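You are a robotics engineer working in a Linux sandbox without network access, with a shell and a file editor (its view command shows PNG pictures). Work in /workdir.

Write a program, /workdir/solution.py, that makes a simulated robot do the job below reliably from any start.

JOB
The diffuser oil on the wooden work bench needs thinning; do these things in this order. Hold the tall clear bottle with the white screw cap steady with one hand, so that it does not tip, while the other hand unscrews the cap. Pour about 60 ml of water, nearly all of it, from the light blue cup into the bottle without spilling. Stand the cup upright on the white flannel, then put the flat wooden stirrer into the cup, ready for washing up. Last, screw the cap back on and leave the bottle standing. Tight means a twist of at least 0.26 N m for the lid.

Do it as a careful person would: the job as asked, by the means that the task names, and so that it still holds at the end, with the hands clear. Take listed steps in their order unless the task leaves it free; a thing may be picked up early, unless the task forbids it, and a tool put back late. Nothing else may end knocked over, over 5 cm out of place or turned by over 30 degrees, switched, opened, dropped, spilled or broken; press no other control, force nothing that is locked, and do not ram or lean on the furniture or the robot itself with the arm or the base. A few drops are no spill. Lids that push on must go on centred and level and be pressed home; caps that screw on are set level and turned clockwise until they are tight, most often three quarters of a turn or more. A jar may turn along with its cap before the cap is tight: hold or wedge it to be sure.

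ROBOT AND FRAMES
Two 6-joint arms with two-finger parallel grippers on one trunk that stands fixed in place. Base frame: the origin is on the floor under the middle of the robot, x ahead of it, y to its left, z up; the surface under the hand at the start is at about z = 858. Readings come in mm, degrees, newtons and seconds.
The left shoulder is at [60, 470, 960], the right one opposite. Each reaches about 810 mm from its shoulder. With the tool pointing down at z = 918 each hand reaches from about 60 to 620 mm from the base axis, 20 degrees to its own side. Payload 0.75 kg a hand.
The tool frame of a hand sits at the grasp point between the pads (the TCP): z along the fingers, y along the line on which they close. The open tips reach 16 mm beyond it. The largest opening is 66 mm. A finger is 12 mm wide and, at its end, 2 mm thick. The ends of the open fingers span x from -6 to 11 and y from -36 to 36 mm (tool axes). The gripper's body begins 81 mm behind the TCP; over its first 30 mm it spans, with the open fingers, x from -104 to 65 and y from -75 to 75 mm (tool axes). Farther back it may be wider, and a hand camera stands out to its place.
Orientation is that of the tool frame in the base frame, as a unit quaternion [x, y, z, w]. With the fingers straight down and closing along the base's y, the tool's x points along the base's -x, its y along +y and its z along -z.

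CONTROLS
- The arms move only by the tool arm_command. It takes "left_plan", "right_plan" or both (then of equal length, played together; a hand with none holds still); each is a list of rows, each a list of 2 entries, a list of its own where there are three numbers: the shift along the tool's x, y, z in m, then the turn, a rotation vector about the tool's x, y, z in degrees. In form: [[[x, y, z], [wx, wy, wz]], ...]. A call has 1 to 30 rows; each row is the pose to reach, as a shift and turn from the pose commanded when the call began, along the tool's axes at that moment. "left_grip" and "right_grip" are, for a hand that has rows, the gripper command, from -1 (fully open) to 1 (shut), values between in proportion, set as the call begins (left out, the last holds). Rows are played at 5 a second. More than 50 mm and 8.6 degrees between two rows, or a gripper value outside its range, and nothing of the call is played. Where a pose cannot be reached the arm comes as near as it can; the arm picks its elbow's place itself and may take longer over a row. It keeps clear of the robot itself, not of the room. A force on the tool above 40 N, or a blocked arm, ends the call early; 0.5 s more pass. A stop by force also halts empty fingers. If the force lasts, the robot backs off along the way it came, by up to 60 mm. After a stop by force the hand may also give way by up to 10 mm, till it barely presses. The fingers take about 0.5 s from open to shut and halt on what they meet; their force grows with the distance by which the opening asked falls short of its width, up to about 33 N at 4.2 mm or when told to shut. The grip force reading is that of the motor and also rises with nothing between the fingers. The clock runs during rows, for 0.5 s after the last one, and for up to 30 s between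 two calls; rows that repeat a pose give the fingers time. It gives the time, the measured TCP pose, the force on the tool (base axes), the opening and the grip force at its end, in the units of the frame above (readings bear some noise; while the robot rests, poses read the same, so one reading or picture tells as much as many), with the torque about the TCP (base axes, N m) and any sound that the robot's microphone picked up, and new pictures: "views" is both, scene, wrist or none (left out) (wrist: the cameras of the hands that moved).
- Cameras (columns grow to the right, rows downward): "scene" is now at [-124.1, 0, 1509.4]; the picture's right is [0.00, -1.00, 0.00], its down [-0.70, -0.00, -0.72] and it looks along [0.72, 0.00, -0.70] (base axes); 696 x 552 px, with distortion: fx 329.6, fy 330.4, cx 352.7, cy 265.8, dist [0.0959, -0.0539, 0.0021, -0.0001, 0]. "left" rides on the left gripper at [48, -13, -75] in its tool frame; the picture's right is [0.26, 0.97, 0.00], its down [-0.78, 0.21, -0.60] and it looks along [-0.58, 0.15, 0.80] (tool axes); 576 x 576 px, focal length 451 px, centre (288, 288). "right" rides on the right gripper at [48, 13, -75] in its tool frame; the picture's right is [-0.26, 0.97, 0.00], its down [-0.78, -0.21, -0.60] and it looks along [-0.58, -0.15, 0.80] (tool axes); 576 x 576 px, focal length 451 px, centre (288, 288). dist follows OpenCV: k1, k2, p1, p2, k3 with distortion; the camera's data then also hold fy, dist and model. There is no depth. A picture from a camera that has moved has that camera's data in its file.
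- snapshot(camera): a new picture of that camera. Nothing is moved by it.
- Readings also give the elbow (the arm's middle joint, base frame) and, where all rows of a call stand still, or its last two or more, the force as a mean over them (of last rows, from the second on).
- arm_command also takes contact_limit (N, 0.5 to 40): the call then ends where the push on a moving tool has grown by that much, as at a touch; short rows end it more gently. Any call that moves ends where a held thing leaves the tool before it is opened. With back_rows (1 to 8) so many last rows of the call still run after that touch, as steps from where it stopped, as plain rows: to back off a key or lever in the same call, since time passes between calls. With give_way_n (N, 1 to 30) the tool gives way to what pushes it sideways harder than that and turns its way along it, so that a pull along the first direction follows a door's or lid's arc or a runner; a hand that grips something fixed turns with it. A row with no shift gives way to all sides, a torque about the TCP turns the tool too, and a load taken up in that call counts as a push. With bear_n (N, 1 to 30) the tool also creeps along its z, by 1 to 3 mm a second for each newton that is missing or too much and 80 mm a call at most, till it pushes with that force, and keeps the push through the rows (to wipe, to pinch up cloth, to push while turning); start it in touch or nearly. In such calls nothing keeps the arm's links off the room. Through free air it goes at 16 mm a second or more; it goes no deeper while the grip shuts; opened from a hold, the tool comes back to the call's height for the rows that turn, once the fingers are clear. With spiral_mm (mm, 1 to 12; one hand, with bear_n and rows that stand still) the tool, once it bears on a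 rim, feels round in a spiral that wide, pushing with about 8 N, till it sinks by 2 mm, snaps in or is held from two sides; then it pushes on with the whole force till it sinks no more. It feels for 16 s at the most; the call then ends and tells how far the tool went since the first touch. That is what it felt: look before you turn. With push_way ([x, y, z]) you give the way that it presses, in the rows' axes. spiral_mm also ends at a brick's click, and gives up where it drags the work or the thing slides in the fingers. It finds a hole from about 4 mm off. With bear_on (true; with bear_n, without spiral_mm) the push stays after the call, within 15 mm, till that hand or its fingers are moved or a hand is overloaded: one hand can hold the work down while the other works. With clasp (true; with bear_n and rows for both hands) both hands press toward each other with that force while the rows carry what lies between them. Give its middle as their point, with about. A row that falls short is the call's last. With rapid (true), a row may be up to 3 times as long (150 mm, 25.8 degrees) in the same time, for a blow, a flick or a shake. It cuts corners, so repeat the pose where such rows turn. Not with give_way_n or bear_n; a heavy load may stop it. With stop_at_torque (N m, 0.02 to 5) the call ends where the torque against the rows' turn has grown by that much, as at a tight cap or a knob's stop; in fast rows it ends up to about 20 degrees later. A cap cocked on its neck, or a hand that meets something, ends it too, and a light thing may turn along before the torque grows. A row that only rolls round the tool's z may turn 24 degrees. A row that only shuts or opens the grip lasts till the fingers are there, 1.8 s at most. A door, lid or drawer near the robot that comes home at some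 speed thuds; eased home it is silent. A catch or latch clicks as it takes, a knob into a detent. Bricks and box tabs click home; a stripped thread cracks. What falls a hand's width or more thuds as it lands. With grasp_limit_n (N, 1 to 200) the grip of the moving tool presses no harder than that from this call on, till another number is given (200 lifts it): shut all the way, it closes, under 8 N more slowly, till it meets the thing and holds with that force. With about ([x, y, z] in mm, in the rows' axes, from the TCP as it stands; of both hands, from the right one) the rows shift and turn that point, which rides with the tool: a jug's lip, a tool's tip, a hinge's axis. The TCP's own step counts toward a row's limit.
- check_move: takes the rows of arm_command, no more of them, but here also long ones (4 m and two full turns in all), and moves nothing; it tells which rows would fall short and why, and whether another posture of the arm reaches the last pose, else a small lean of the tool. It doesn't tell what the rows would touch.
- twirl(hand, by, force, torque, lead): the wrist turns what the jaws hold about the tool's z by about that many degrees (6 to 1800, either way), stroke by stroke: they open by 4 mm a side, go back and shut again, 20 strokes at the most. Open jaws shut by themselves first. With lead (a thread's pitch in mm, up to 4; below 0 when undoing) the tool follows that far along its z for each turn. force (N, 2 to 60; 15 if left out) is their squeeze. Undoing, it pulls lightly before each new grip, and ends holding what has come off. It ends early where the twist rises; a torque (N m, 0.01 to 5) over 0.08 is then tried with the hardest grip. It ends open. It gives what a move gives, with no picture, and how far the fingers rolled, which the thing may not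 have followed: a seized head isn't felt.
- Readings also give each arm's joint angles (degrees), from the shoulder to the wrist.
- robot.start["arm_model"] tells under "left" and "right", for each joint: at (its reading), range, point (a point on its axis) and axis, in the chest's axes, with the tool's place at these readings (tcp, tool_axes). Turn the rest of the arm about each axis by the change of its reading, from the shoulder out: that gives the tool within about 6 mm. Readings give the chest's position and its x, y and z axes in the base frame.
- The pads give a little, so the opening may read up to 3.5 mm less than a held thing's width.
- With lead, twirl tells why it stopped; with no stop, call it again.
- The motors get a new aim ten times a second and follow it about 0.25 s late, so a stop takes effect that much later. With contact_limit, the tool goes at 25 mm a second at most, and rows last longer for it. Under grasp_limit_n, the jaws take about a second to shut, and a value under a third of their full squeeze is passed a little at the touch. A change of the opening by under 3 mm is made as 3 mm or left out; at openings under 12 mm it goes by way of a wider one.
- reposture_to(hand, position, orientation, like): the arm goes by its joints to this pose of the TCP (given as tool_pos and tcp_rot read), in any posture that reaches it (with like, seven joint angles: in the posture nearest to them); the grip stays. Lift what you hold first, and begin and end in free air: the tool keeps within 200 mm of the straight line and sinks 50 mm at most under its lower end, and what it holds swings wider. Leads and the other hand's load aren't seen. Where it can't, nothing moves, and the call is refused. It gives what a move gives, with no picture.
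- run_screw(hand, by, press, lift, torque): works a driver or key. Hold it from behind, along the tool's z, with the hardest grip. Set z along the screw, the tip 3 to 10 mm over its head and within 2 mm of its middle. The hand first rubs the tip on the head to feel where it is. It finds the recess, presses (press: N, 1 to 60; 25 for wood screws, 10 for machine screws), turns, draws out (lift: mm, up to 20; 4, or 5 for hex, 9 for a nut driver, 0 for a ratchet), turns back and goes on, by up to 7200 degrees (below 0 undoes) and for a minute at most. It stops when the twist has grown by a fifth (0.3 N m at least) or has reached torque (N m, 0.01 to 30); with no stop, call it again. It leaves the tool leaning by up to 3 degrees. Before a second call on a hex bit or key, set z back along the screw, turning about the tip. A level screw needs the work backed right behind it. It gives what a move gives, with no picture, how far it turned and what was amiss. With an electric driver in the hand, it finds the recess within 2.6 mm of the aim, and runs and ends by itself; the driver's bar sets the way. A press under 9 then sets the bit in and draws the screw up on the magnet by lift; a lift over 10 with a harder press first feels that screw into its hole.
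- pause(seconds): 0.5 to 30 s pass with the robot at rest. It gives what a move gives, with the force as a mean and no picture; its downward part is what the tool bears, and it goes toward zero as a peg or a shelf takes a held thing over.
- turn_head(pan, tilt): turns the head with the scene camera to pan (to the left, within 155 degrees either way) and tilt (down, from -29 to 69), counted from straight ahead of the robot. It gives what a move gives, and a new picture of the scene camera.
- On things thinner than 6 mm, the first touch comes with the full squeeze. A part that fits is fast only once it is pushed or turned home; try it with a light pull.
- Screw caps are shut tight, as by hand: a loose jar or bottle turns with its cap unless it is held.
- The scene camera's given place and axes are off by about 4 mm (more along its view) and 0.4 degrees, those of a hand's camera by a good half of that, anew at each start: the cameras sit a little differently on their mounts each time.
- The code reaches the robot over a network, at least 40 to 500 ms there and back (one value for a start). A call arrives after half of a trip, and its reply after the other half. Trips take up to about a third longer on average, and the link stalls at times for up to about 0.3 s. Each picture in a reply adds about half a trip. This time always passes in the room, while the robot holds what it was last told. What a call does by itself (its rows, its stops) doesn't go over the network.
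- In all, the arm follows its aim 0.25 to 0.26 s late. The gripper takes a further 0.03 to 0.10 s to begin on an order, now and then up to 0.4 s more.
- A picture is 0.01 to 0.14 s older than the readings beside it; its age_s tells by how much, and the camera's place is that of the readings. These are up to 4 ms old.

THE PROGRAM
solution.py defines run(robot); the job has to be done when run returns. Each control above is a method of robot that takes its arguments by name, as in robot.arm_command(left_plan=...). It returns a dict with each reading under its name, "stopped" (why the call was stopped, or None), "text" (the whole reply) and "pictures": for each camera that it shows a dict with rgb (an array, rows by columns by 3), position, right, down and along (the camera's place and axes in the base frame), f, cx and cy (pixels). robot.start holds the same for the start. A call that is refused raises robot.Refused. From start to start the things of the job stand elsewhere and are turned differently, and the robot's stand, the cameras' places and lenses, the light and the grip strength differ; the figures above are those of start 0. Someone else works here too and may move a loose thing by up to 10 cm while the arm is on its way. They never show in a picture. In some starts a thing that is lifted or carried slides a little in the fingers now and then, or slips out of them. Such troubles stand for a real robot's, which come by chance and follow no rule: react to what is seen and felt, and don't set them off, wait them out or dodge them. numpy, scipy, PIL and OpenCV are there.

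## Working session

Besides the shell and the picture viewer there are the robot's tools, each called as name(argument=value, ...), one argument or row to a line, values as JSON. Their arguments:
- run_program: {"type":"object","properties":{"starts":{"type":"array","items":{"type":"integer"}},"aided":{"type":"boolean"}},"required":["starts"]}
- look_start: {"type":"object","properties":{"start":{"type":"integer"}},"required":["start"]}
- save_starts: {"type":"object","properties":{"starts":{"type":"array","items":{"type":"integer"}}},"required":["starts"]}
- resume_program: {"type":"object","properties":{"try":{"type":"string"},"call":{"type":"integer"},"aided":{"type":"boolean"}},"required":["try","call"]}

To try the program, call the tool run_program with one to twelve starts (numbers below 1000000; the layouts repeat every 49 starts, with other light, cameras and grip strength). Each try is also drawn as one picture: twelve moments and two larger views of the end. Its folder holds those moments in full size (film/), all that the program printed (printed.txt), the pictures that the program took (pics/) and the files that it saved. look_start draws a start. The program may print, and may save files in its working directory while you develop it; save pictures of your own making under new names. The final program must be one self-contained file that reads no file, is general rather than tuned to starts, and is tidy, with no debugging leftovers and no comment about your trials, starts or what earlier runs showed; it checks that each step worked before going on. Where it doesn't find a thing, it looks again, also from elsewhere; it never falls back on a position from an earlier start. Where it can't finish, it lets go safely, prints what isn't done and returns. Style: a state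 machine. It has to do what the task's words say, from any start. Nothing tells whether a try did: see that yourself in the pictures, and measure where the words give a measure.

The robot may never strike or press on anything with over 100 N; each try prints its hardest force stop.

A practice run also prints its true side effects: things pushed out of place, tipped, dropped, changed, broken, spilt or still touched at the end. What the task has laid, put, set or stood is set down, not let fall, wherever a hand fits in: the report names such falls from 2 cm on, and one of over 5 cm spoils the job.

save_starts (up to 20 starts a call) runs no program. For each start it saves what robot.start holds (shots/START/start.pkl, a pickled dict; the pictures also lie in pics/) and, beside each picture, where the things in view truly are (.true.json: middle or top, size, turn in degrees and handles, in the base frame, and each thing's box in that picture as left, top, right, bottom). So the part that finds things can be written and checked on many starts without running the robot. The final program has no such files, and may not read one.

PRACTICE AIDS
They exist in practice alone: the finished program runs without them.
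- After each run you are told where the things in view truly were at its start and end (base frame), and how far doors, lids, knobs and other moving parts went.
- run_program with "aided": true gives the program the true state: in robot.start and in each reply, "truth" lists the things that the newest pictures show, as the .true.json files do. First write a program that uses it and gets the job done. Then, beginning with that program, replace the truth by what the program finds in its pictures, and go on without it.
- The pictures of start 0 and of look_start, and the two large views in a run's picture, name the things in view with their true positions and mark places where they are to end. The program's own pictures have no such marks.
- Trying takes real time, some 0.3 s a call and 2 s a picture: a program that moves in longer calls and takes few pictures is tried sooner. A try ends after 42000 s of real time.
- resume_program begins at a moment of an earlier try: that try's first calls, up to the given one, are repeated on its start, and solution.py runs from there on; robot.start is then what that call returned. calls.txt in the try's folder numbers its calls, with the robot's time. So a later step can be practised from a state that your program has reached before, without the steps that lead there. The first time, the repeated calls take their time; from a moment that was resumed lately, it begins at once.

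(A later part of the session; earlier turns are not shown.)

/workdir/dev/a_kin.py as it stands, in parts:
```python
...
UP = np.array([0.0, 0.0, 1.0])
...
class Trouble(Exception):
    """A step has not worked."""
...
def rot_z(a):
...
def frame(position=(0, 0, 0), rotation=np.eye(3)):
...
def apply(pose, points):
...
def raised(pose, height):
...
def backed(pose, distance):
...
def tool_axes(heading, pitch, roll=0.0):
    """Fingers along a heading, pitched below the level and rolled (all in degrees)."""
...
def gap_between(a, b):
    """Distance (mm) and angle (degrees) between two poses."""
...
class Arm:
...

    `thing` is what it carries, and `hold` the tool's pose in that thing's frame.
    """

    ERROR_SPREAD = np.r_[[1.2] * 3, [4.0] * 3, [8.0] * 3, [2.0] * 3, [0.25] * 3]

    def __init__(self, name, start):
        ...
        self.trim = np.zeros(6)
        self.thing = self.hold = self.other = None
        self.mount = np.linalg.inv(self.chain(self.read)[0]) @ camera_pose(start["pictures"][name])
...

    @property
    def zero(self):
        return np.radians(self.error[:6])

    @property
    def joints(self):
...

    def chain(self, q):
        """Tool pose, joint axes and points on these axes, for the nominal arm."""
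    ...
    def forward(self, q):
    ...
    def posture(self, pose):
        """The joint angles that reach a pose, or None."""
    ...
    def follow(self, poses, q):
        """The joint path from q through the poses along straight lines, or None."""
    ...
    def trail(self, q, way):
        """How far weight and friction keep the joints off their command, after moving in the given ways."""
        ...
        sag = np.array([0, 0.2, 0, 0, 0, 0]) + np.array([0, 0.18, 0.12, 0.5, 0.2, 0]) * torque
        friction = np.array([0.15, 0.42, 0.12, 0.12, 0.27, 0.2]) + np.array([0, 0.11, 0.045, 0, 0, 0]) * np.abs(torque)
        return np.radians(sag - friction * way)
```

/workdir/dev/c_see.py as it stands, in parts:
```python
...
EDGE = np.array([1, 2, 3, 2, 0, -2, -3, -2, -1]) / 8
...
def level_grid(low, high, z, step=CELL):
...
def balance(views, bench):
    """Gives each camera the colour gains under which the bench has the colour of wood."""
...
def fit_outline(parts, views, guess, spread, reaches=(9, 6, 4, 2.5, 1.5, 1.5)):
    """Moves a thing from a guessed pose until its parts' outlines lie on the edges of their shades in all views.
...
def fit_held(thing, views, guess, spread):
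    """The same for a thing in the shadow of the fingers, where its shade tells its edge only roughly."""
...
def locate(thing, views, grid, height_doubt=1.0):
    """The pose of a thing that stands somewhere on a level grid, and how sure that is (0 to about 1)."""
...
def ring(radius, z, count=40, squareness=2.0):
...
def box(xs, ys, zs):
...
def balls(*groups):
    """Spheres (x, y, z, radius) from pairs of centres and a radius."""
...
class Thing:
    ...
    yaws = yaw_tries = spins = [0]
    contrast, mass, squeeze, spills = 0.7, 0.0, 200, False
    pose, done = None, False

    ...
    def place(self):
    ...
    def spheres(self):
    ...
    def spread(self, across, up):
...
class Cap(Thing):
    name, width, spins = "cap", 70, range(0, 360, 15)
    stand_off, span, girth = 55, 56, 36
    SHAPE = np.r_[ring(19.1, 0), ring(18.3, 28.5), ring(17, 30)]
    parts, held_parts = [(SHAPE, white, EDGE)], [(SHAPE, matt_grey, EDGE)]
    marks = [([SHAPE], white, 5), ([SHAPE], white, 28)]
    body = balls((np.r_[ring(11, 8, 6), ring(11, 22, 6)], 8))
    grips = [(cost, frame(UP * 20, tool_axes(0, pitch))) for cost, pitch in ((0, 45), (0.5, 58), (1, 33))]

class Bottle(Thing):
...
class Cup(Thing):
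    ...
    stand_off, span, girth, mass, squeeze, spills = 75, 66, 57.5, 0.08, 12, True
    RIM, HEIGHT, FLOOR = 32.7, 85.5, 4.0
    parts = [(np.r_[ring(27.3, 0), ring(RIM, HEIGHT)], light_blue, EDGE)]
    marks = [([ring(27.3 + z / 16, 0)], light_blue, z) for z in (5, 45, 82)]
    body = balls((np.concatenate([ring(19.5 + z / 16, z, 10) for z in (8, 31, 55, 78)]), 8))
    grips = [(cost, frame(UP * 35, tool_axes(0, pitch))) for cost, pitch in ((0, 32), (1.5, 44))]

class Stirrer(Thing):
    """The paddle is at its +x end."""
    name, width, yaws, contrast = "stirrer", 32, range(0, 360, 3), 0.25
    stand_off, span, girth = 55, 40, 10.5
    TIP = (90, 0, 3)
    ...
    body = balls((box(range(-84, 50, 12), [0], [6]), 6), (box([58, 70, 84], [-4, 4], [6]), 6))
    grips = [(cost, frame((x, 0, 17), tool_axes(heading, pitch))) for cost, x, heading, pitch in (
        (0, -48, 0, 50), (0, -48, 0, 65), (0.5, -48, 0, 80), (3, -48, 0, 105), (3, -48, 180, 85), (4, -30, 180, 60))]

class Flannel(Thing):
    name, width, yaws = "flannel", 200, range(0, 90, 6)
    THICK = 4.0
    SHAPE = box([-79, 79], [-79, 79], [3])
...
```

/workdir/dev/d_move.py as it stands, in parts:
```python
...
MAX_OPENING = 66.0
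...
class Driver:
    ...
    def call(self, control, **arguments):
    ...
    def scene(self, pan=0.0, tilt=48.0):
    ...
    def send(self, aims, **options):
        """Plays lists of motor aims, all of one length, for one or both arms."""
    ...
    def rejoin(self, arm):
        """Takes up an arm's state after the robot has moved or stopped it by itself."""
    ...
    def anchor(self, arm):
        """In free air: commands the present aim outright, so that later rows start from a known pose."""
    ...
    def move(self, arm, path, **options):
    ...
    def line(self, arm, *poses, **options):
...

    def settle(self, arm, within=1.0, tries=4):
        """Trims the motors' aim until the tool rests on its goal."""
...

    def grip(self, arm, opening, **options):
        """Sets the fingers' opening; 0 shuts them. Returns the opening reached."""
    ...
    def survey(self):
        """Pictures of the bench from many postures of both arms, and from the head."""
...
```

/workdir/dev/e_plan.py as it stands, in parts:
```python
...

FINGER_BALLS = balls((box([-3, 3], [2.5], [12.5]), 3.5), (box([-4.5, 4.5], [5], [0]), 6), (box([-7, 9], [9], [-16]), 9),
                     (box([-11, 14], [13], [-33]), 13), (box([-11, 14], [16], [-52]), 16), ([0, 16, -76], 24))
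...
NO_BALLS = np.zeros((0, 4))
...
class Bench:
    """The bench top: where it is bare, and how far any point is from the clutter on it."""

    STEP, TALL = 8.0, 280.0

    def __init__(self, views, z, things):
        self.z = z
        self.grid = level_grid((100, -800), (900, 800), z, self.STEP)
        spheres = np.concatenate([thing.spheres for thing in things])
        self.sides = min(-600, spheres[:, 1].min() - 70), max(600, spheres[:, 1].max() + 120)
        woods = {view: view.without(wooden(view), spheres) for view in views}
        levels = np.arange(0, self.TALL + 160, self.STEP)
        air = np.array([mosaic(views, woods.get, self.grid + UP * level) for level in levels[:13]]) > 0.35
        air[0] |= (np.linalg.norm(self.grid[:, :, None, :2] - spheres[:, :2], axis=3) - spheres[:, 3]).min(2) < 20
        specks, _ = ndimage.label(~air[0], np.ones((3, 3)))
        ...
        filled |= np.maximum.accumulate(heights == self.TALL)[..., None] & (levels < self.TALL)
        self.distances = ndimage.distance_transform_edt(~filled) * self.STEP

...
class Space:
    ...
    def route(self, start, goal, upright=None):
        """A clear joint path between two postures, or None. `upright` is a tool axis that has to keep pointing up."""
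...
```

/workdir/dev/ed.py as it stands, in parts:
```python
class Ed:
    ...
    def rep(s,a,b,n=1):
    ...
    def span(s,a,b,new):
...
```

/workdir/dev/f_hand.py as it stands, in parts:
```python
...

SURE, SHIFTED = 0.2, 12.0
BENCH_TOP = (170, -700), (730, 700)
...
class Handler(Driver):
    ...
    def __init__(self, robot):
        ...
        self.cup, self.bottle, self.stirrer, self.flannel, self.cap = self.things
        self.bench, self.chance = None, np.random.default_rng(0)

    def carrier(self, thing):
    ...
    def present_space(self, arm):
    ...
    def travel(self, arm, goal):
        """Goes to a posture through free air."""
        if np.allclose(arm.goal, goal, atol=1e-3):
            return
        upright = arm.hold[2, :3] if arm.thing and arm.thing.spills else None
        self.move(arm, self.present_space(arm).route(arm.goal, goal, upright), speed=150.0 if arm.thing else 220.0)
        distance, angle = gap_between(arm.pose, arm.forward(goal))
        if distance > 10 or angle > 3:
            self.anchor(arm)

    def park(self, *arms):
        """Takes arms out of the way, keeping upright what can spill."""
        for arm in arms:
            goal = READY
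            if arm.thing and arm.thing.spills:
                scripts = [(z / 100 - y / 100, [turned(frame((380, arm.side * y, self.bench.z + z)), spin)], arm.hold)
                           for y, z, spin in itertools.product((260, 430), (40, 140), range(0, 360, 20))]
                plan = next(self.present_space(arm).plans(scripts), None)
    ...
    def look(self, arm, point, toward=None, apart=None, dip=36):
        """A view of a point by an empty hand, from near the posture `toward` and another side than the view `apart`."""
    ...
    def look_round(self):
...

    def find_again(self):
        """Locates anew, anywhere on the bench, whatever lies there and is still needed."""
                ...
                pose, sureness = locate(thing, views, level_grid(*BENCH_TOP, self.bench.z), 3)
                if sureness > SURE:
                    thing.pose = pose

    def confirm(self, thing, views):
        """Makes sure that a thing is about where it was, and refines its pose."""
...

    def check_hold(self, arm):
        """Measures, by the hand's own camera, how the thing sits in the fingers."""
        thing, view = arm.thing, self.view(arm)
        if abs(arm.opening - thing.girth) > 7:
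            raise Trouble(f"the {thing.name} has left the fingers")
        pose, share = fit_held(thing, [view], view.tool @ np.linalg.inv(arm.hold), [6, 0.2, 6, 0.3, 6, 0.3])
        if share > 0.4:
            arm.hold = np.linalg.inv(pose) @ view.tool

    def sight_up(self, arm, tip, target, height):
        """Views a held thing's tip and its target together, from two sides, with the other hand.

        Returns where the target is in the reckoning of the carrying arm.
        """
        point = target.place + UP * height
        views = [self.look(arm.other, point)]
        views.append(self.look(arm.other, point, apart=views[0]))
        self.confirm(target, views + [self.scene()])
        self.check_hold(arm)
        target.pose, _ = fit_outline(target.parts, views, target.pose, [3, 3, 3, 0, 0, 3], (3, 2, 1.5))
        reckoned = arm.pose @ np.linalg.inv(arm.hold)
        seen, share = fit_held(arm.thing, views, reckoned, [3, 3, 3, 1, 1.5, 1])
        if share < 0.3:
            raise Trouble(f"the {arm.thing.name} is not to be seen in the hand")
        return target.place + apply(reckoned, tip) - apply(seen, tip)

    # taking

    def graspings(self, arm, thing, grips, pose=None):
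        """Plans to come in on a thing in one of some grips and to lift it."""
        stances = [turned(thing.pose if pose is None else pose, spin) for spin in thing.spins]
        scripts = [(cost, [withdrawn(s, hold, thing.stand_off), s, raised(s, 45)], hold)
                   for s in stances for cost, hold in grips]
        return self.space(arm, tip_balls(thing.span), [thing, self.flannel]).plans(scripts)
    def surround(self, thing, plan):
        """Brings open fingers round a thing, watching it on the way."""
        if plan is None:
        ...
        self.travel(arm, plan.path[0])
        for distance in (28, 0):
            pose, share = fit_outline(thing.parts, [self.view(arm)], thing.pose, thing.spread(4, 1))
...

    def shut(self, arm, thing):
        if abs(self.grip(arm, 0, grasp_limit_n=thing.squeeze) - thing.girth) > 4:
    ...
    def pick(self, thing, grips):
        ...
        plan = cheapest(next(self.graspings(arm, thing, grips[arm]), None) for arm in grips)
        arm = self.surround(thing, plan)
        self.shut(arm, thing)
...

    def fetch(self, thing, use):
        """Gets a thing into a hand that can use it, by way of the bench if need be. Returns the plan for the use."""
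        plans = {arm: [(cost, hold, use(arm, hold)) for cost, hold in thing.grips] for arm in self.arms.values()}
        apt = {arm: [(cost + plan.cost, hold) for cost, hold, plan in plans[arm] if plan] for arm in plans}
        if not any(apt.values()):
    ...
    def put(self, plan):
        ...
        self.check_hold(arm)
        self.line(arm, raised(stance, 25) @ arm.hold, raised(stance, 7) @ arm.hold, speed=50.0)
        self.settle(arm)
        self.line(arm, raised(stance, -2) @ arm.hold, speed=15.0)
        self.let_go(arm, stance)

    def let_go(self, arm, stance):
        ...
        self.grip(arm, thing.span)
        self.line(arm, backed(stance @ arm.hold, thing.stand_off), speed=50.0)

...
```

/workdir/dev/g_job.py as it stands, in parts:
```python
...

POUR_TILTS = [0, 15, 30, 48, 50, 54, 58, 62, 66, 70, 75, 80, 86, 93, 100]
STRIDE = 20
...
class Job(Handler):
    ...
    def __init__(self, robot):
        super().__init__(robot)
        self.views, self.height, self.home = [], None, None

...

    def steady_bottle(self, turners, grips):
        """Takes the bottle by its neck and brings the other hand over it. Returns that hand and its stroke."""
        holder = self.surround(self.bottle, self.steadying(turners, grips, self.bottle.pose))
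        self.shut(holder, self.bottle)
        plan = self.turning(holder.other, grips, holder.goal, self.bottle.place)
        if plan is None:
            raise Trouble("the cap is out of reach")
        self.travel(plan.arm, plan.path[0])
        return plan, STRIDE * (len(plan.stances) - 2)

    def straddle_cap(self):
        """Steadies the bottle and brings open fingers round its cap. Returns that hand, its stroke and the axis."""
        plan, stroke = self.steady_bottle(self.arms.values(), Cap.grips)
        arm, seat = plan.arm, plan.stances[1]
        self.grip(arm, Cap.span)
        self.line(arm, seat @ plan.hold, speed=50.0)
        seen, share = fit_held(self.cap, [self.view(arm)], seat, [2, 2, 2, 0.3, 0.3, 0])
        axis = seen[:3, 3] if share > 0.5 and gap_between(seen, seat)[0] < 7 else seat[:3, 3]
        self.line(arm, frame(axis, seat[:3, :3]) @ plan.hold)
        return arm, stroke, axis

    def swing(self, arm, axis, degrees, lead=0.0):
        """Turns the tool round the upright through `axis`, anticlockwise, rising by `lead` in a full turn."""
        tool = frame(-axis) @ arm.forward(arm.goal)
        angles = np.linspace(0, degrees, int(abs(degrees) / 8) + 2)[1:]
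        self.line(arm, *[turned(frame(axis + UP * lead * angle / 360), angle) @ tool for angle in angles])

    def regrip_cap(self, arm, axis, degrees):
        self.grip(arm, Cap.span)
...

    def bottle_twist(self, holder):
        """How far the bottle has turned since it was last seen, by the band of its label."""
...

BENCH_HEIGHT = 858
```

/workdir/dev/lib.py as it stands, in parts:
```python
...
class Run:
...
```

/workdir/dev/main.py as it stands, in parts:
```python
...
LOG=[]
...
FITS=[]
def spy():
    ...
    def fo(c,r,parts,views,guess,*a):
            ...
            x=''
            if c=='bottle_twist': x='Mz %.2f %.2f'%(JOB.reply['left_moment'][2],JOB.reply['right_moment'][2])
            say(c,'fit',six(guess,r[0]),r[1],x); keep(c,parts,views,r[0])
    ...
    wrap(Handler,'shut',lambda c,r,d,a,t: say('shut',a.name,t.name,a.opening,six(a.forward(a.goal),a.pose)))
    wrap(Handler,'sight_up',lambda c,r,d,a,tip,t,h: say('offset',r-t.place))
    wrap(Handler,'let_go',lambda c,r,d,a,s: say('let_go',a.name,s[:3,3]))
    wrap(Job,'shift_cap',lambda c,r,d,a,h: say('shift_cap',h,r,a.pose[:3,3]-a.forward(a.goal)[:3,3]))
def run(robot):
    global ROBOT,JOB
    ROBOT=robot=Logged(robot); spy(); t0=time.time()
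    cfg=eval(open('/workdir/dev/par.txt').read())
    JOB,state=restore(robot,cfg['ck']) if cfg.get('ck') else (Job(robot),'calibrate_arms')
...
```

```bash
cd /workdir/dev; df -h /workdir | tail -1; du -sh ../runs; cat > /tmp/e1.py <<'E'
import sys; sys.path.insert(0,'/workdir/dev')
from ed import Ed
with Ed('a_kin.py') as e:
    e.rep("np.array([0.15, 0.42, 0.12, 0.12, 0.27, 0.2]) + np.array([0, 0.11, 0.045, 0, 0, 0])","np.array([0.19, 0.42, 0.19, 0.21, 0.27, 0.23]) + np.array([0, 0.11, 0.07, 0, 0, 0])")
    e.rep("""    `thing` is what it carries, and `hold` the tool's pose in that thing's frame.
""","""    `thing` is what it carries, and `hold` the tool's pose in that thing's frame.
    While it works on something, `entry` is the pose in free air from which it came in.
""")
    e.rep("self.thing = self.hold = self.other = None","self.thing = self.hold = self.entry = self.other = None")
with Ed('c_see.py') as e:
    e.rep("""    RIM, HEIGHT, FLOOR = 32.7, 85.5, 4.0
    parts = [(np.r_[ring(27.3, 0), ring(RIM, HEIGHT)], light_blue, EDGE)]
    marks = [([ring(27.3 + z / 16, 0)], light_blue, z) for z in (5, 45, 82)]
    body = balls((np.concatenate([ring(19.5 + z / 16, z, 10) for z in (8, 31, 55, 78)]), 8))
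""","""    RIM, HEIGHT, FLOOR = 33.1, 85.0, 8.5
    parts = [(np.r_[ring(27.3, 0), ring(28.5, 2), ring(RIM, HEIGHT - 1), ring(RIM - 0.7, HEIGHT)], light_blue, EDGE)]
    marks = [([ring(28 + z / 17, 0)], light_blue, z) for z in (5, 45, 82)]
    body = balls((np.concatenate([ring(20 + z / 17, z, 10) for z in (8, 31, 55, 78)]), 8))
""")
    e.rep("""    stand_off, span, girth = 55, 56, 36
""","""    stand_off, span, girth = 55, 56, 36
    GRIP_HEIGHT = 23.0
""")
    e.rep("frame(UP * 20, tool_axes(0, pitch))) for cost, pitch in ((0, 45), (0.5, 58), (1, 33))]","frame(UP * z, tool_axes(0, pitch)))\n             for z, (cost, pitch) in itertools.product([GRIP_HEIGHT], ((0, 45), (0.5, 58), (1, 33)))]")
    e.rep("frame((x, 0, 17), tool_axes(heading, pitch))","frame((x, 0, 19.5 if pitch < 70 else 17.5), tool_axes(heading, pitch)))\n             ".rstrip()[:-1])
    e.span("    grips = [(cost, frame((x, 0, 19.5","\n\nclass Flannel","""    grips = [(cost, frame((x, 0, z), tool_axes(heading, pitch))) for cost, x, z, heading, pitch in (
        (0, -48, 19.5, 0, 50), (0, -48, 19.5, 0, 65), (0.5, -48, 18, 0, 80),
        (3, -48, 17.5, 0, 105), (3, -48, 17.5, 180, 85), (4, -30, 19.5, 180, 60))]
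""")
    e.rep("""    contrast, mass, squeeze, spills = 0.7, 0.0, 200, False
""","""    contrast, mass, squeeze, spills, flat = 0.7, 0.0, 200, False, False
""")
    e.rep("stand_off, span, girth = 55, 40, 10.5","stand_off, span, girth, flat = 55, 40, 10.5, True")
with Ed('d_move.py') as e:
    e.span("    def settle(","    def grip(",'''    def settle(self, arm, within=2.5, tries=3):
        """Trims the motors' aim until the tool rests on its goal."""
        for _ in range(tries):
            distance, angle = gap_between(arm.pose, arm.forward(arm.goal))
            short = np.clip(arm.goal - arm.joints, -0.03, 0.03)
            short[np.abs(short) < np.radians([0.1, 0.12, 0.25, 0.35, 0.3, 0.4])] = 0
            if (distance < within and angle < 1.2) or not short.any():
                break
            arm.trim = arm.trim + np.where(short * arm.way < 0, 0.2, 0.8) * short
            arm.way = np.where(short == 0, arm.way, np.sign(short))
            self.send({arm: [arm.goal - arm.zero - arm.trail(arm.goal, arm.way) + arm.trim] * 2})

    def touch_down(self, arm, pose):
        """Sinks a little past a pose in which the tool or its load meets the bench, then takes the push off."""
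        self.line(arm, raised(pose, -4), speed=15.0)
        self.line(arm, raised(pose, max(arm.pose[2, 3] - pose[2, 3] - 0.5, -4)), speed=15.0)

    def leave(self, arm, pose):
        """Goes out to a pose in free air."""
        self.line(arm, pose, speed=55.0)
        arm.entry = None

''')
with Ed('e_plan.py') as e:
    e.rep("box([-3, 3], [2.5], [12.5]), 3.5), (box([-4.5, 4.5], [5], [0]), 6)","box([-3, 6], [2.5], [12.5]), 3.5), (box([-4.5, 6], [5], [0]), 6)")
    e.rep('''    """The bench top: where it is bare, and how far any point is from the clutter on it."""
''','''    """The bench top: where it is bare, and how far any point is from the clutter on it.

    The spheres are the places where things of the job have been seen, which do not count as clutter.
    """
''')
    e.rep("def __init__(self, views, z, things):\n        self.z = z","def __init__(self, views, z, spheres):\n        self.z = z")
    e.rep("""        spheres = np.concatenate([thing.spheres for thing in things])
        self.sides = min(-600, spheres[:, 1].min() - 70), max(600, spheres[:, 1].max() + 120)
""","""        self.sides = spheres[:, 1].min(initial=-530) - 70, spheres[:, 1].max(initial=480) + 120
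        apart = np.linalg.norm(self.grid[:, :, None, :2] - spheres[:, :2], axis=3) - spheres[:, 3]
""")
    e.rep("air[0] |= (np.linalg.norm(self.grid[:, :, None, :2] - spheres[:, :2], axis=3) - spheres[:, 3]).min(2) < 20","air[0] |= (apart < 20).any(2)")
    e.rep("""        self.distances = nd""","""        overhung = (depth > 275) & (apart[..., spheres[:, 2] > z + 150] > 210).all(2)
        filled |= overhung[..., None] & (levels > 160) & (levels <= self.TALL)
        self.distances = nd""")
with Ed('f_hand.py') as e:
    e.rep("SURE, SHIFTED = 0.2, 12.0","SURE, SHIFTED = 0.2, 18.0")
    e.rep("""        self.bench, self.chance = None, np.random.default_rng(0)
""","""        self.views, self.visited, self.bench = [], NO_BALLS, None
        self.chance = np.random.default_rng(0)
""")
    e.rep('''        """Goes to a posture through free air."""
        if np.allclose(arm.goal, goal, atol=1e-3):
            return
        upright = arm.hold[2, :3] if arm.thing and arm.thing.spills else None
        self.move(arm, self.present_space(arm).route(arm.goal, goal, upright), speed=150.0 if arm.thing else 220.0)
        distance, angle = gap_between(arm.pose, arm.forward(goal))
        if distance > 10 or angle > 3:
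            self.anchor(arm)
''','''        """Goes to a posture through free air."""
        arm.entry = None
        if not np.allclose(arm.goal, goal, atol=1e-3):
            upright = arm.hold[2, :3] if arm.thing and arm.thing.spills else None
            self.move(arm, self.present_space(arm).route(arm.goal, goal, upright), speed=150.0 if arm.thing else 220.0)
        arm.entry = arm.forward(goal)

    def back_off(self, arm):
        """After a trouble: notes a lost load, opens an empty hand and goes out the way it came in."""
        if arm.thing and abs(arm.opening - arm.thing.girth) > 7:
            arm.thing.pose, arm.thing = frame([*arm.pose[:2, 3], self.bench.z]), None
        if not arm.thing:
            self.grip(arm, MAX_OPENING)
        if arm.entry is not None and arm.follow([arm.entry], arm.goal):
            self.leave(arm, arm.entry)
''')
    e.rep('''    def find_again(self):''','''    def map_bench(self, z):
        self.visited = np.concatenate([self.visited] + [t.spheres for t in self.things if t.pose is not None])
        self.bench = Bench(self.views, z, self.visited)

    def find_again(self):''')
    e.rep('''                if sureness > SURE:
                    thing.pose = pose
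''','''                if sureness > SURE:
                    thing.pose = pose
        self.map_bench(self.bench.z)
''')
    e.span("    def check_hold(","    # taking",'''    def check_hold(self, arm):
        """Measures, by the hand's own camera, how the thing sits in the fingers."""
        view = self.view(arm)
        if abs(arm.opening - arm.thing.girth) > 7:
            raise Trouble(f"the {arm.thing.name} has left the fingers")
        pose, share = fit_held(arm.thing, [view], arm.load_pose, [6, 0.2, 6, 0.3, 6, 0.3])
        if share > 0.5:
            arm.hold = np.linalg.inv(pose) @ arm.pose

    def sight_up(self, arm, target, height):
        """Views a held thing and its target together, from two sides, with the other hand, and corrects both.

        Returns the target's shift.
        """
        before = target.place
        views = [self.look(arm.other, before + UP * height)]
        views.append(self.look(arm.other, before + UP * height, apart=views[0]))
        self.confirm(target, views + [self.scene()])
        target.pose, _ = fit_outline(target.parts, views, target.pose, [3, 3, 3, 0, 0, 3], (3, 2, 1.5))
        self.check_hold(arm)
        seen, share = fit_held(arm.thing, views, arm.load_pose, [3, 3, 4, 1, 2, 1])
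        if share < 0.3:
            raise Trouble(f"the {arm.thing.name} is not to be seen in the hand")
        arm.hold = np.linalg.inv(seen) @ arm.pose
        return frame(target.place - before)

    def watch_hold(self, arm):
        """After sighting up: one more view by the other hand, to follow a thing that slides in the fingers."""
        seen, share = fit_held(arm.thing, [self.view(arm.other)], arm.load_pose, [3, 0.3, 3, 0.3, 3, 0.3])
        if share > 0.7 and max(gap_between(seen, arm.load_pose)) > 4:
            arm.hold = np.linalg.inv(seen) @ arm.pose

''')
    e.span("        for distance in (28, 0):","    def shut(",'''        for distance in (28, 7 * thing.flat):
            pose, share = fit_outline(thing.parts, [self.view(arm)], thing.pose, thing.spread(4, 1))
            if share < 0.35 or gap_between(pose, thing.pose)[0] > SHIFTED:
                raise Trouble(f"the {thing.name} is not in front of the fingers")
            thing.pose = pose
            self.line(arm, backed(pose @ grip, distance + 20), backed(pose @ grip, distance), speed=50.0)
            self.settle(arm, tries=2)
        if thing.flat:
            self.touch_down(arm, thing.pose @ grip)
        return thing.pose @ grip

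''')
    e.rep('"""Brings open fingers round a thing, watching it on the way."""','"""Brings open fingers round a thing, watching it on the way. Returns the tool\'s pose as it should be."""')
    e.span("        arm = self.surround(thing, plan)","    def fetch(",'''        wanted, arm = self.surround(thing, plan), plan.arm
        self.shut(arm, thing)
        arm.thing, arm.hold, thing.pose = thing, plan.hold @ np.linalg.inv(wanted) @ arm.pose, None
        arm.hold[1, 3] = 0
        self.leave(arm, raised(wanted, 45))
        self.check_hold(arm)
        return arm

''')
    e.rep('''Returns the plan for the use."""
''','''Returns the plan for the use."""
        self.empty_hands(but=thing)
''')
    e.rep('''        self.line(arm, raised(stance, 25) @ arm.hold, raised(stance, 7) @ arm.hold, speed=50.0)
        self.settle(arm)
        self.line(arm, raised(stance, -2) @ arm.hold, speed=15.0)
''','''        self.line(arm, raised(stance, 25) @ arm.hold, raised(stance, 8) @ arm.hold, speed=50.0)
        self.touch_down(arm, stance @ arm.hold)
''')
    e.rep("self.line(arm, backed(stance @ arm.hold, thing.stand_off), speed=50.0)","self.leave(arm, backed(stance @ arm.hold, thing.stand_off))")
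    e.s=e.s.rstrip()+'''

    def empty_hands(self, but=None):
        """Each hand lays what it carries down on its own side, where it can take it again."""
        for arm in self.arms.values():
            thing = arm.thing
            if thing not in (None, but):
                self.put_aside(arm, lambda pose: next(self.graspings(arm, thing, thing.grips, pose), None),
                               (420, 330 * arm.side))


'''
with Ed('a_kin.py') as e:
    e.rep('''    def chain(self, q):''','''    @property
    def load_pose(self):
        return self.pose @ np.linalg.inv(self.hold)

    def chain(self, q):''')
with Ed('g_job.py') as e:
    e.rep("POUR_TILTS = [","BENCH_HEIGHT = 858\nPOUR_TILTS = [")
    e.rep("self.views, self.height, self.home = [], None, None","self.height = self.holder = None")
    e.span("    def steady_bottle(","    def swing(",'''    def steady_bottle(self, turners, grips):
        """Takes the bottle by its neck and brings the other hand over it. Returns that hand's plan."""
        if not self.holder:
            plan = self.steadying(turners, grips, self.bottle.pose)
            self.surround(self.bottle, plan)
            self.shut(plan.arm, self.bottle)
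            self.holder = plan.arm
        plan = self.turning(self.holder.other, grips, self.holder.goal, self.bottle.place)
        if plan is None:
            raise Trouble("the cap is out of reach")
        self.travel(plan.arm, plan.path[0])
        return plan

    def straddle_cap(self, height):
        """Steadies the bottle and brings open fingers round the cap, which sits at a height over its seat.

        Returns that hand, its stroke in degrees and a point on the cap's axis.
        """
        plan = self.steady_bottle(self.arms.values(), Cap.grips)
        arm, seat = plan.arm, raised(plan.stances[1], height)
        self.grip(arm, Cap.span)
        self.line(arm, seat @ plan.hold, speed=50.0)
        seen, share = fit_held(self.cap, [self.view(arm)], seat, [2, 2, 2, 0.3, 0.3, 0])
        axis = seen[:3, 3] if share > 0.5 and gap_between(seen, seat)[0] < 7 else seat[:3, 3]
        self.line(arm, frame(axis, seat[:3, :3]) @ plan.hold)
        return arm, STRIDE * (len(plan.stances) - 2), axis

''')
    e.span("    def bottle_twist(",None,'''    def bottle_twist(self):
        """How far the bottle has turned since it was last seen, by the band of its label."""
        before = self.bottle.pose
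        self.bottle.pose, _ = fit_outline([Bottle.BAND], [self.view(self.holder)], before, [3, 3, 0.3, 0, 0, 20])
        return Rot.from_matrix(self.bottle.pose[:3, :3] @ before[:3, :3].T).as_rotvec(degrees=True)[2]

    def pull_cap(self, arm):
        """Tells whether the cap comes along when it is lifted a little against the hand that holds the bottle."""
        tool, before = arm.forward(arm.goal), arm.pose[2, 3] - self.holder.pose[2, 3]
        self.line(arm, raised(tool, 12), speed=20.0)
        if arm.pose[2, 3] - self.holder.pose[2, 3] - before > 7.5:
            return True
        self.line(arm, tool, speed=20.0)
        return False

    def free_bottle(self):
        holder, self.holder = self.holder, None
        self.grip(holder, Bottle.span)
        self.leave(holder, backed(holder.forward(holder.goal), Bottle.stand_off))

    def cup_on_flannel(self):
        return np.abs(apply(np.linalg.inv(self.flannel.pose), self.cup.place)[:2]).max() < 40

    # the states

    def calibrate_arms(self):
        self.views += self.survey()
        zeros = {arm: arm.zero for arm in self.arms.values()}
        try:
            points = calibrate(self.views, [*zeros, self.head])
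        finally:
            for arm, zero in zeros.items():
                arm.goal = arm.goal + arm.zero - zero
        near = points[(np.abs(points[:, 0] - 500) < 300) & (np.abs(points[:, 2] - BENCH_HEIGHT) < 30)]
        if len(near) < 20:
            raise Trouble("the bench top is not to be seen")
        self.height = np.percentile(near[:, 2], 20)
        balance(self.views, self.height)
        return "find_things"

    def find_things(self):
        wanted = self.cup, self.bottle, self.stirrer, self.flannel
        views = self.look_round() if self.bench else self.views
        for thing in wanted:
            pose, sureness = locate(thing, views, level_grid(*BENCH_TOP, self.height), 4)
            if sureness > SURE:
                thing.pose = pose
        self.map_bench(np.median([self.height] + [thing.place[2] for thing in wanted if thing.pose is not None]))
        missing = [thing.name for thing in wanted if thing.pose is None]
        if missing:
            raise Trouble("not found: " + ", ".join(missing))
        return "bring_bottle_near"

    def bring_bottle_near(self):
        """Only where both hands cannot work on it well as it stands."""
        arm = self.carrier(self.bottle)
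        plan = None if arm else self.working(self.bottle.pose)
        if plan is None or plan.cost > 6:
            arm = arm or self.pick(self.bottle, dict.fromkeys(self.arms.values(), Bottle.grips))
            self.put_aside(arm, self.working, arm.pose[:2, 3])
        return "unscrew"

    def unscrew(self):
        arm, stroke, axis = self.straddle_cap(0)
        for needed in (380, 150, 150, 150):
            for angle in np.diff(np.linspace(0, needed, -(-needed // stroke) + 1)):
                self.regrip_cap(arm, axis, -angle)
                self.swing(arm, axis, angle, Bottle.LEAD)
            if self.pull_cap(arm):
                break
        else:
            raise Trouble("the cap does not come off")
        tool = arm.forward(arm.goal)
        stance = frame([*axis[:2], tool[2, 3] - Cap.GRIP_HEIGHT], rot_z(np.arctan2(tool[1, 2], tool[0, 2])))
        arm.thing, arm.hold, self.bottle.shut = self.cap, np.linalg.inv(stance) @ tool, False
        self.leave(arm, raised(tool, 40))
        self.check_hold(arm)
        self.bottle_twist()
        self.free_bottle()
        self.park(arm.other)
        return "pour"

    def pour(self):
        plan = self.fetch(self.cup, self.pouring)
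        arm = plan.arm
        self.travel(arm, plan.path[0])
        self.line(arm, *[stance @ arm.hold for stance in plan.stances[1:4]], speed=80.0, spin=18.0)
        stances = self.sight_up(arm, self.bottle, 190) @ plan.stances
        self.line(arm, *stances[3:6] @ arm.hold, speed=30.0, spin=8.0)
        self.settle(arm, 2)
        for stage in np.split(stances[6:], [3, 6]):
            self.watch_hold(arm)
            self.line(arm, *stage @ arm.hold, speed=40.0, spin=8.0)
        self.call("pause", seconds=1.5)
        self.watch_hold(arm)
        if arm.load_pose[2, 2] > 0:
            raise Trouble("the cup has not been tilted far enough")
        self.line(arm, *stances[-2::-1] @ arm.hold, speed=80.0, spin=30.0)
        self.park(arm.other)
        return "stand_cup"

    def stand_cup(self):
        plan = self.fetch(self.cup, self.standing)
        arm = plan.arm
        self.travel(arm, plan.path[0])
        self.confirm(self.flannel, [self.look(arm.other, self.flannel.place, dip=45), self.scene()])
        self.put(plan)
        self.park(arm)
        self.confirm(self.cup, [self.view(arm.other), self.scene()])
        self.park(arm.other)
        if not self.cup_on_flannel():
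            raise Trouble("the cup does not stand on the flannel")
        return "dip_stirrer"

    def dip_stirrer(self):
        if not self.cup_on_flannel():
            return "stand_cup"
        plan = self.fetch(self.stirrer, self.dipping)
        arm = plan.arm
        self.travel(arm, plan.path[0])
        stances = self.sight_up(arm, self.cup, 110) @ plan.stances[:3]
        for stance in stances:
            self.line(arm, stance @ arm.hold, speed=40.0)
        self.let_go(arm, stances[-1])
        self.stirrer.done = True
        self.view(arm)
        self.park(arm)
        self.confirm(self.cup, [self.view(arm.other), self.scene()])
        self.park(arm.other)
        return "set_cap_on"

    def set_cap_on(self):
        plan = self.fetch(self.cap, lambda arm, hold: self.steadying([arm], [(0, hold)], self.bottle.pose))
        arm = plan.arm.other
        hover = self.turning(arm, [(0, arm.hold)], plan.arm.posture(plan.stances[1] @ plan.hold), self.bottle.place)
        self.travel(arm, hover.path[0])
        self.sight_up(arm, self.bottle, 170)
        foot = self.bottle.place
        plan = self.steady_bottle([arm], [(0, arm.hold)])
        if np.linalg.norm(self.bottle.place - foot) > 8:
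            raise Trouble("the bottle is no longer where it was")
        over = frame(foot + UP * (Bottle.MOUTH + 5), plan.stances[0][:3, :3]) @ arm.hold
        self.line(arm, raised(over, 15), over, speed=30.0)
        self.settle(arm, 2)
        self.send({arm: [arm.aim] * 5}, bear_n=8, spiral_mm=6, push_way=(-arm.pose[2, :3]).tolist())
        self.rejoin(arm)
        if arm.load_pose[2, 3] > foot[2] + Bottle.MOUTH - 14:
            raise Trouble("the cap does not go onto the neck")
        arm.thing, self.bottle.shut = None, True
        self.grip(arm, Cap.span)
        self.leave(arm, raised(arm.forward(arm.goal), 50))
        self.anchor(arm)
        return "tighten"

    def tighten(self):
        """Screws the cap down until it takes the bottle along against the full grip of the other hand."""
        arm, stroke, axis = self.straddle_cap(Bottle.LEAD)
        self.settle(arm, tries=2)
        self.shut(arm, self.cap)
        self.bottle_twist()
        left, total, twist = stroke, 0, 0.0
        while twist > -5:
            if total > 900:
                raise Trouble("the cap does not get tight")
            if left == 0:
                self.regrip_cap(arm, axis, stroke)
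                left = stroke
            angle = min(left, 10 if total >= 240 else 40)
            self.swing(arm, axis, -angle, Bottle.LEAD * (total < 400))
            left, total, twist = left - angle, total + angle, 0.8 * twist + self.bottle_twist()
        self.grip(arm, Cap.span)
        self.swing(arm, axis, stroke - left)
        self.leave(arm, raised(arm.forward(arm.goal), 56))
        self.free_bottle()
        self.park(arm, arm.other)
        return None

    def recover(self):
        for arm in sorted(self.arms.values(), key=lambda arm: arm is self.holder):
            self.back_off(arm)
        self.holder = None
        for arm in self.arms.values():
            self.anchor(arm)
        if self.bench:
            self.park(*self.arms.values())
            self.find_again()


''')
with Ed('main.py') as e:
    e.rep("wrap(Handler,'sight_up',lambda c,r,d,a,tip,t,h: say('offset',r-t.place))","wrap(Driver,'touch_down',lambda c,r,d,a,p: say('touch',a.pose[:3,3]-p[:3,3],[ROBOT.log[i][2].get(a.name+'_force',[0]*3)[2] for i in(-3,-2,-1)]))")
    e.rep("wrap(Job,'shift_cap',lambda c,r,d,a,h: say('shift_cap',h,r,","wrap(Driver,'call',lambda c,r,d,*a,**k: r.get('stopped') and say('STOP',r['stopped'][:200]))\n    wrap(Job,'pull_cap',lambda c,r,d,a: say('pull_cap',r,")
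    e.rep("""x='Mz %.2f %.2f'%(JOB.reply['left_moment'][2],JOB.reply['right_moment'][2])""","""x='Mz %.2f %.2f '%(JOB.reply['left_moment'][2],JOB.reply['right_moment'][2])+trr(ROBOT.log[-1][2],'lid','oil bottle')""")
    e.span("def run(robot):",None,'''def trr(r,*names): return '; '.join('%s y%s t%s'%(t['centre'],t.get('yaw'),t.get('tilt')) for n in names for t in [truth(r,n)] if t)
def run(robot):
    global ROBOT,JOB
    ROBOT=robot=Logged(robot); spy(); t0=time.time(); fails=collections.Counter(); hurt=False
    cfg=eval(open('/workdir/dev/par.txt').read())
    JOB,state=restore(robot,cfg['ck']) if cfg.get('ck') else (Job(robot),'calibrate_arms')
    state=cfg.get('state',state); exec(cfg.get('fix',''))
    try:
        while state and state!=cfg.get('stop'):
            say('==',state,'%.0fs'%(time.time()-t0))
            if state not in('calibrate_arms','find_things','bring_bottle_near') and not hurt:
                for v in JOB.views: v.__dict__.pop('tints',0); v.__dict__.pop('black',0)
                checkpoint(robot,(JOB,state),state)
            try:
                if hurt: JOB.recover()
                hurt=False; state=getattr(JOB,state)()
            except Trouble as t:
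                say('TROUBLE',t); print(len(robot.log)-1,state,str(t)[:150]); say(' < '.join(f.name+str(f.lineno) for f in traceback.extract_tb(t.__traceback__)[::-1]))
                fails[state]+=1; hurt=True
                if fails[state]>cfg.get('tries',2): break
    finally:
        open('say.txt','w').write('\\n'.join(LOG)+'\\n'); pickle.dump(FITS,open('fits.pkl','wb')); robot.save()
''')
E
python3 /tmp/e1.py && ./mk.sh main.py && python3 -m pyflakes ../solution.py 2>&1 | head; python3 -c "import lib; print(lib.Cap.grips[0], lib.Stirrer.grips[0])"
```

```text
/dev/vda        252G  3.2G   79G   4% /
1.6G	../runs
python3.13: No module named pyflakes
(0, array([[-0.7,  0. ,  0.7,  0. ],
       [ 0. ,  1. ,  0. ,  0. ],
       [-0.7,  0. , -0.7, 23. ],
       [ 0. ,  0. ,  0. ,  1. ]])) (0, array([[ -0.8,   0. ,   0.6, -48. ],
       [  0. ,   1. ,   0. ,   0. ],
       [ -0.6,   0. ,  -0.8,  19.5],
       [  0. ,   0. ,   0. ,   1. ]]))
```

```bash
cd /workdir/dev; cat > par.txt <<'E'
{'ck':'025_start3/ck_screw_on.pkl','state':'set_cap_on','tries':0,'fix':"JOB.holder=None; JOB.visited=NO_BALLS\nfor a in JOB.arms.values(): a.entry=None"}
E
cat > t7.py <<'E'
from lib import *
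import re
for name in ('025_start1','025_start3','025_start16','024_start30'):
    R=Run(name); J=R.job('pour'); L=open(f'/workdir/runs/{name}/say.txt').read().split('\n')
    for i,l in enumerate(L):
        m=re.match(r' *(\d+) (shut (\w+) cup|check_hold held cup|sight_up held cup)',l)
        if not m: continue
        k=int(m[1]); ks=[j for j in range(k) if R.log[j][0]=='snapshot']
        if m[3]:
            a=J.arms[m[3]]; V=[R.view(J,j) for j in ks[-2:]]; t=R.truth(k-1,'beaker')
            p,sh=fit_outline(Cup.parts,V,frame([*t['centre'][:2],J.bench.z]),[5,5,3,0,0,0]); p2,sh2=fit_outline(Cup.parts,V[1:],p,[4,4,1,0,0,0]); R.at(J,k)
            p2[:3,:3]=rot_z(np.arctan2(a.pose[1,2],a.pose[0,2])); a.hold=np.linalg.inv(p2)@a.pose; print(name,k,'shut',p[:3,3]-p2[:3,3],sh,a.hold[:3,3]); a.hold[1,3]=0
        elif 'check' in l:
            v=R.view(J,k); p,sh=fit_held(J.cup,[v],a.load_pose,[6,.2,6,.3,6,.3]); print('  own',k,six(a.load_pose,p),'%.2f'%sh)
        else:
            V=[R.view(J,j) for j in ks[-2:]]; R.at(J,k); p,sh=fit_held(J.cup,V,a.load_pose,[3,3,4,1,2,1]); print('  obs',k,six(a.load_pose,p),'%.2f'%sh)
E
python3 t7.py
```

```text
025_start1 95 shut [0.1 0.1 0.1] 0.7649481455485027 [ 0.6  0.4 34.6]
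  own 97 [ 1.5  1.2 -0.6  1.3 -1.2 -0. ] 0.84
  own 109 [ 0.4  0.9 -0.7  0.9 -0.2 -0. ] 0.95
  obs 109 [ 2.   0.2 -3.5 -0.9 -0.3 -0.3] 0.88
  own 124 [ 3.4  0.7 -1.   0.4 -5.3  0.1] 0.86
025_start3 107 shut [-1.  -2.6 -1.4] 0.7026826278023098 [-2.6 -0.6 31.6]
  own 109 [-0.1  1.6 -7.5 -1.4  1.8 -0. ] 0.51
  own 111 [-6.1  1.3 -7.1 -0.7  2.  -0. ] 0.60
025_start3 134 shut [ 0.1 -0.7 -0.4] 0.716009697027966 [-1.4 -1.4 41.2]
  own 136 [-1.2  0.7  0.5 -0.5  0.3 -0. ] 0.56
  own 147 [-2.4  0.2 -2.2  0.1 -3.4  0. ] 0.93
  obs 147 [-2.9 -0.3 -2.5  0.5 -2.8  0.1] 0.85
  own 162 [-3.1  0.2 -0.8  0.   2.4  0. ] 0.44
025_start16 107 shut [0.4 0.1 0.2] 0.6805045718238467 [ 2.  -0.9 35.9]
  own 109 [ 1.1  0.2 -0.2  0.4 -0.8  0.1] 0.84
  own 117 [ 0.9  0.1 -0.4  0.3 -0.5  0.1] 0.94
  obs 117 [ 0.5 -2.4 -0.4 -0.7 -0.  -0.1] 0.93
  own 129 [ 2.6  0.1 -0.6  0.6 -3.3  0.2] 0.78
025_start16 144 shut [ 0.1 -0.2 -0.2] 0.8923639700563385 [-1.4 -0.7 33.2]
  own 146 [-2.5  0.1  0.1  0.2 -0.1  0. ] 0.51
024_start30 101 shut [-2.  -2.3 -1.3] 0.7726827641969086 [-7.2 -3.1 33.6]
  own 103 [-5.8 -0.3 -3.   1.  -1.7  0.1] 0.80
  own 125 [-6.1 -0.2 -3.1  0.9 -1.4  0.1] 0.82
  obs 125 [ 0. -0.  0.  0.  0.  0.] 0.00
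```

resume_program(
  try="025_start3",
  call=203,
  aided=true,
)

```text
start 3: the program ran to its end; ended at 738 s after 112 calls; force stops 0; side effects: none; picture: runs/027_start3/film.png
truly, at the start (base frame, mm): diffuser oil bottle middle [525.0, -37.0, 958.0], turned -173.0 degrees; soaking beaker middle [421.0, 330.0, 894.0], turned -129.0 degrees; face flannel middle [422.0, -234.0, 854.0], its own corners [[352.0, -144.0, 854.0], [332.0, -300.0, 854.0], [488.0, -322.0, 854.0], [508.0, -166.0, 854.0]], 100% lying open; wooden stirrer middle [399.0, 84.0, 854.0], turned 33.0 degrees; stud press lever middle [645.0, -384.0, 1079.0], turned to -0.0 degrees (shut 0.0, open 32.0); leather tab middle [577.0, -418.0, 856.0], turned -108.0 degrees; leather tab middle [587.0, -318.0, 856.0], turned -88.0 degrees
truly, at the end (base frame, mm): diffuser oil bottle middle [524.0, -34.0, 958.0], turned -177.0 degrees; soaking beaker middle [421.0, -235.0, 899.0], turned -150.0 degrees; face flannel middle [422.0, -234.0, 854.0], its own corners [[352.0, -144.0, 854.0], [332.0, -300.0, 854.0], [488.0, -322.0, 854.0], [508.0, -166.0, 854.0]], 100% lying open; wooden stirrer middle [442.0, -249.0, 939.0], turned 146.0 degrees; stud press lever middle [645.0, -384.0, 1079.0], turned to -0.0 degrees (shut 0.0, open 32.0)
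truly, parts that move: stud press lever turns from 0 (shut) to 32 (open) degrees: -0 at the start, -0 to -0 on the way, -0 at the end; stud press ram slides from 0 (shut) to 37 (open) mm: 0 at the start, 0 to 0 on the way, 0 at the end; hot towel cabinet door turns from 0 (shut) to 88 (open) degrees: 0 at the start, 0 to 0 on the way, 0 at the end; right bench unit top drawer slides from 0 (shut) to 504 (open) mm: 0 at the start, 0 to 0 on the way, 0 at the end; bench cupboard door turns from 0 (shut) to 100 (open) degrees: 0 at the start, 0 to 0 on the way, 0 at the end; electric toothbrush power button slides from 0 (shut) to 3 (open) mm: -0 at the start, -0 to -0 on the way, -0 at the end; battery tester test button slides from 0 (shut) to 3 (open) mm: -0 at the start, -0 to -0 on the way, -0 at the end
```

```bash
cd /workdir/dev; cat ../runs/027_start3/say.txt | cut -c1-170; cat ../runs/027_start3/printed.txt
```

```text
   0 == set_cap_on 0s
   4 confirm fit [ 0.9  2.2  0.5 -0.  -0.   0. ] 0.94 
   4 locate cap [381.2 -37.7 850.5] 0.77 [1.2 2.3 0.2]
   7 surround fit [ 0.4  0.3  0.5 -0.   0.   0. ] 0.97 
   9 surround fit [-0.6 -0.1  0.2 -0.  -0.   0. ] 0.86 
  11 shut right cap 35.20 [-1.2 -0.1  1.3 -0.   0.1 -0.2]
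  13 check_hold held cap [ 1.2  0.2 -0.3 -0.1  0.5  0. ] 0.76
  20 confirm fit [-1.2 -1.4 -0.8  0.   0.   0.4] 0.81 
  20 locate bottle [529.  -35.8 849.9] 0.64 [-1.1 -1.6 -0.7]
  20 sight_up fit [ 0. -0. -0.  0.  0. -0.] 0.81 
  21 check_hold held cap [ 0.3  0.1 -0.   0.5 -1.2 -0. ] 0.92
  21 sight_up held cap [ 0.7 -0.7 -0.  -0.   1.  -0. ] 0.80
  25 confirm fit [ 0.2  1.   0.8  0.  -0.   0.2] 0.88 
  25 locate bottle [529.1 -34.9 850.5] 0.74 [0.1 0.9 0.7]
  27 surround fit [ 0.3  0.2  0.1 -0.  -0.   0.1] 0.87 
  29 surround fit [-0.2 -0.4  0.2 -0.  -0.  -0.2] 0.87 
  31 shut left bottle 34.90 [ 2.   0.3  0.9 -0.1  0.2 -0.1]
  38 ANCHOR right
  38 == tighten 1497s
  41 straddle_cap held cap [-2.8  1.2 -1.4  0.  -0.3  0. ] 0.56
  44 shut right cap 35.50 [ 1.8 -0.5  1.5  0.2  0.   0.2]
  45 bottle_twist fit [ 0.1 -0.5  0.2 -0.  -0.   0. ] 0.85 Mz -0.33 -0.32 [526.0, -38.0, 1056.0] y-159.0 t0; [526.0, -38.0, 958.0] y-172.0 t0
  47 bottle_twist fit [ 0.  -0.1  0.1 -0.  -0.  -0.2] 0.83 Mz 0.02 0.20 [525.0, -38.0, 1055.0] y161.0 t1; [526.0, -38.0, 958.0] y-172.0 t0
  49 bottle_twist fit [ 0.   0.   0.1 -0.  -0.  -0. ] 0.85 Mz 0.00 0.28 [525.0, -38.0, 1055.0] y141.0 t1; [526.0, -38.0, 958.0] y-172.0 t0
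  52 shut right cap 35.40 [-1.3 -0.8 -0.5 -0.1 -0.1 -0.3]
  54 bottle_twist fit [ 0.1  0.4  0.  -0.  -0.   0.1] 0.85 Mz -0.13 0.12 [526.0, -38.0, 1055.0] y100.0 t0; [526.0, -38.0, 958.0] y-172.0 t0
  56 bottle_twist fit [ 0.2  0.   0.  -0.  -0.  -0. ] 0.85 Mz -0.18 0.32 [526.0, -38.0, 1054.0] y81.0 t0; [526.0, -38.0, 958.0] y-172.0 t0
  59 shut right cap 35.50 [-0.8 -0.5 -0.9 -0.4 -0.1  0. ]
  61 bottle_twist fit [ 0.1  0.3  0.  -0.  -0.   0.5] 0.85 Mz -0.17 0.21 [526.0, -37.0, 1054.0] y40.0 t0; [526.0, -37.0, 958.0] y-172.0 t0
  63 bottle_twist fit [ 0.  -0.1  0.  -0.  -0.  -0.5] 0.86 Mz -0.20 0.30 [526.0, -37.0, 1054.0] y20.0 t0; [526.0, -37.0, 958.0] y-172.0 t0
  66 shut right cap 35.50 [-0.6 -0.3  0.2 -0.3 -0.2 -0.3]
  68 bottle_twist fit [-0.4 -0.1  0.  -0.  -0.   0.2] 0.86 Mz -0.04 0.24 [525.0, -38.0, 1053.0] y-18.0 t0; [526.0, -37.0, 958.0] y-172.0 t0
  70 bottle_twist fit [ 0.1  0.   0.  -0.  -0.  -0.3] 0.85 Mz 0.02 0.30 [525.0, -37.0, 1053.0] y-39.0 t0; [526.0, -37.0, 958.0] y-172.0 t0
  73 shut right cap 35.50 [-0.1 -0.  -0.9 -0.1 -0.2 -0.3]
  75 bottle_twist fit [-0.   0.3  0.1 -0.  -0.   0.3] 0.88 Mz -0.20 0.51 [525.0, -37.0, 1053.0] y-49.0 t0; [526.0, -37.0, 958.0] y-172.0 t0
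  77 bottle_twist fit [-0.6 -0.6  0.  -0.  -0.  -0.7] 0.88 Mz -0.21 0.57 [525.0, -37.0, 1053.0] y-58.0 t0; [525.0, -38.0, 958.0] y-173.0 t0
  79 bottle_twist fit [-0.2 -0.1  0.  -0.  -0.  -0.1] 0.88 Mz -0.15 0.57 [525.0, -37.0, 1053.0] y-68.0 t1; [525.0, -38.0, 958.0] y-173.0 t0
  81 bottle_twist fit [-0.7  0.2  0.  -0.  -0.  -3.4] 0.84 Mz -0.46 0.98 [524.0, -37.0, 1053.0] y-73.0 t1; [524.0, -38.0, 958.0] y-176.0 t1
  83 bottle_twist fit [-0.8 -0.8  0.   0.  -0.  -1.3] 0.84 Mz -0.13 0.76 [522.0, -38.0, 1053.0] y-73.0 t1; [523.0, -39.0, 958.0] y-177.0 t1
  85 bottle_twist fit [-0.9 -1.   0.   0.  -0.  -1.2] 0.80 Mz -0.21 0.84 [520.0, -39.0, 1053.0] y-74.0 t1; [522.0, -39.0, 958.0] y-178.0 t1
  88 shut right cap 34.60 [-1.8  1.4  1.1 -0.3 -0.2 -0.1]
  90 bottle_twist fit [ 0.5  1.3 -0.  -0.   0.  -0.5] 0.85 Mz -0.48 1.00 [521.0, -39.0, 1053.0] y-75.0 t1; [523.0, -38.0, 958.0] y-179.0 t1
  92 bottle_twist fit [-0.8 -0.8  0.   0.  -0.  -0.8] 0.84 Mz -0.21 0.74 [520.0, -40.0, 1053.0] y-75.0 t1; [522.0, -39.0, 958.0] y-179.0 t1
  94 bottle_twist fit [-1.5 -2.   0.   0.  -0.  -1.3] 0.79 Mz -0.29 0.80 [517.0, -43.0, 1054.0] y-76.0 t2; [520.0, -41.0, 959.0] y-180.0 t2
  96 bottle_twist fit [-0.5 -0.2  0.   0.  -0.  -0.4] 0.77 Mz -0.56 0.85 [515.0, -43.0, 1054.0] y-76.0 t3; [519.0, -41.0, 959.0] y180.0 t3
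  98 bottle_twist fit [ 0.9 -1.2 -0.   0.   0.  -0.3] 0.40 Mz -0.24 0.97 [514.0, -45.0, 1054.0] y-76.0 t3; [518.0, -42.0, 959.0] y179.0 t3
 100 bottle_twist fit [ 7.2 -0.6 -0.1  0.   0.  -0.6] 0.46 Mz -0.36 0.92 [513.0, -45.0, 1054.0] y-77.0 t4; [518.0, -42.0, 959.0] y179.0 t4
 103 shut right cap 34.60 [-1.9  1.5  0.4 -0.3 -0.1 -0.4]
 105 bottle_twist fit [ 7.   4.9 -0.1 -0.   0.  -2.8] 0.39 Mz -0.38 0.98 [521.0, -39.0, 1054.0] y-76.0 t2; [523.0, -36.0, 959.0] y-180.0 t2
```

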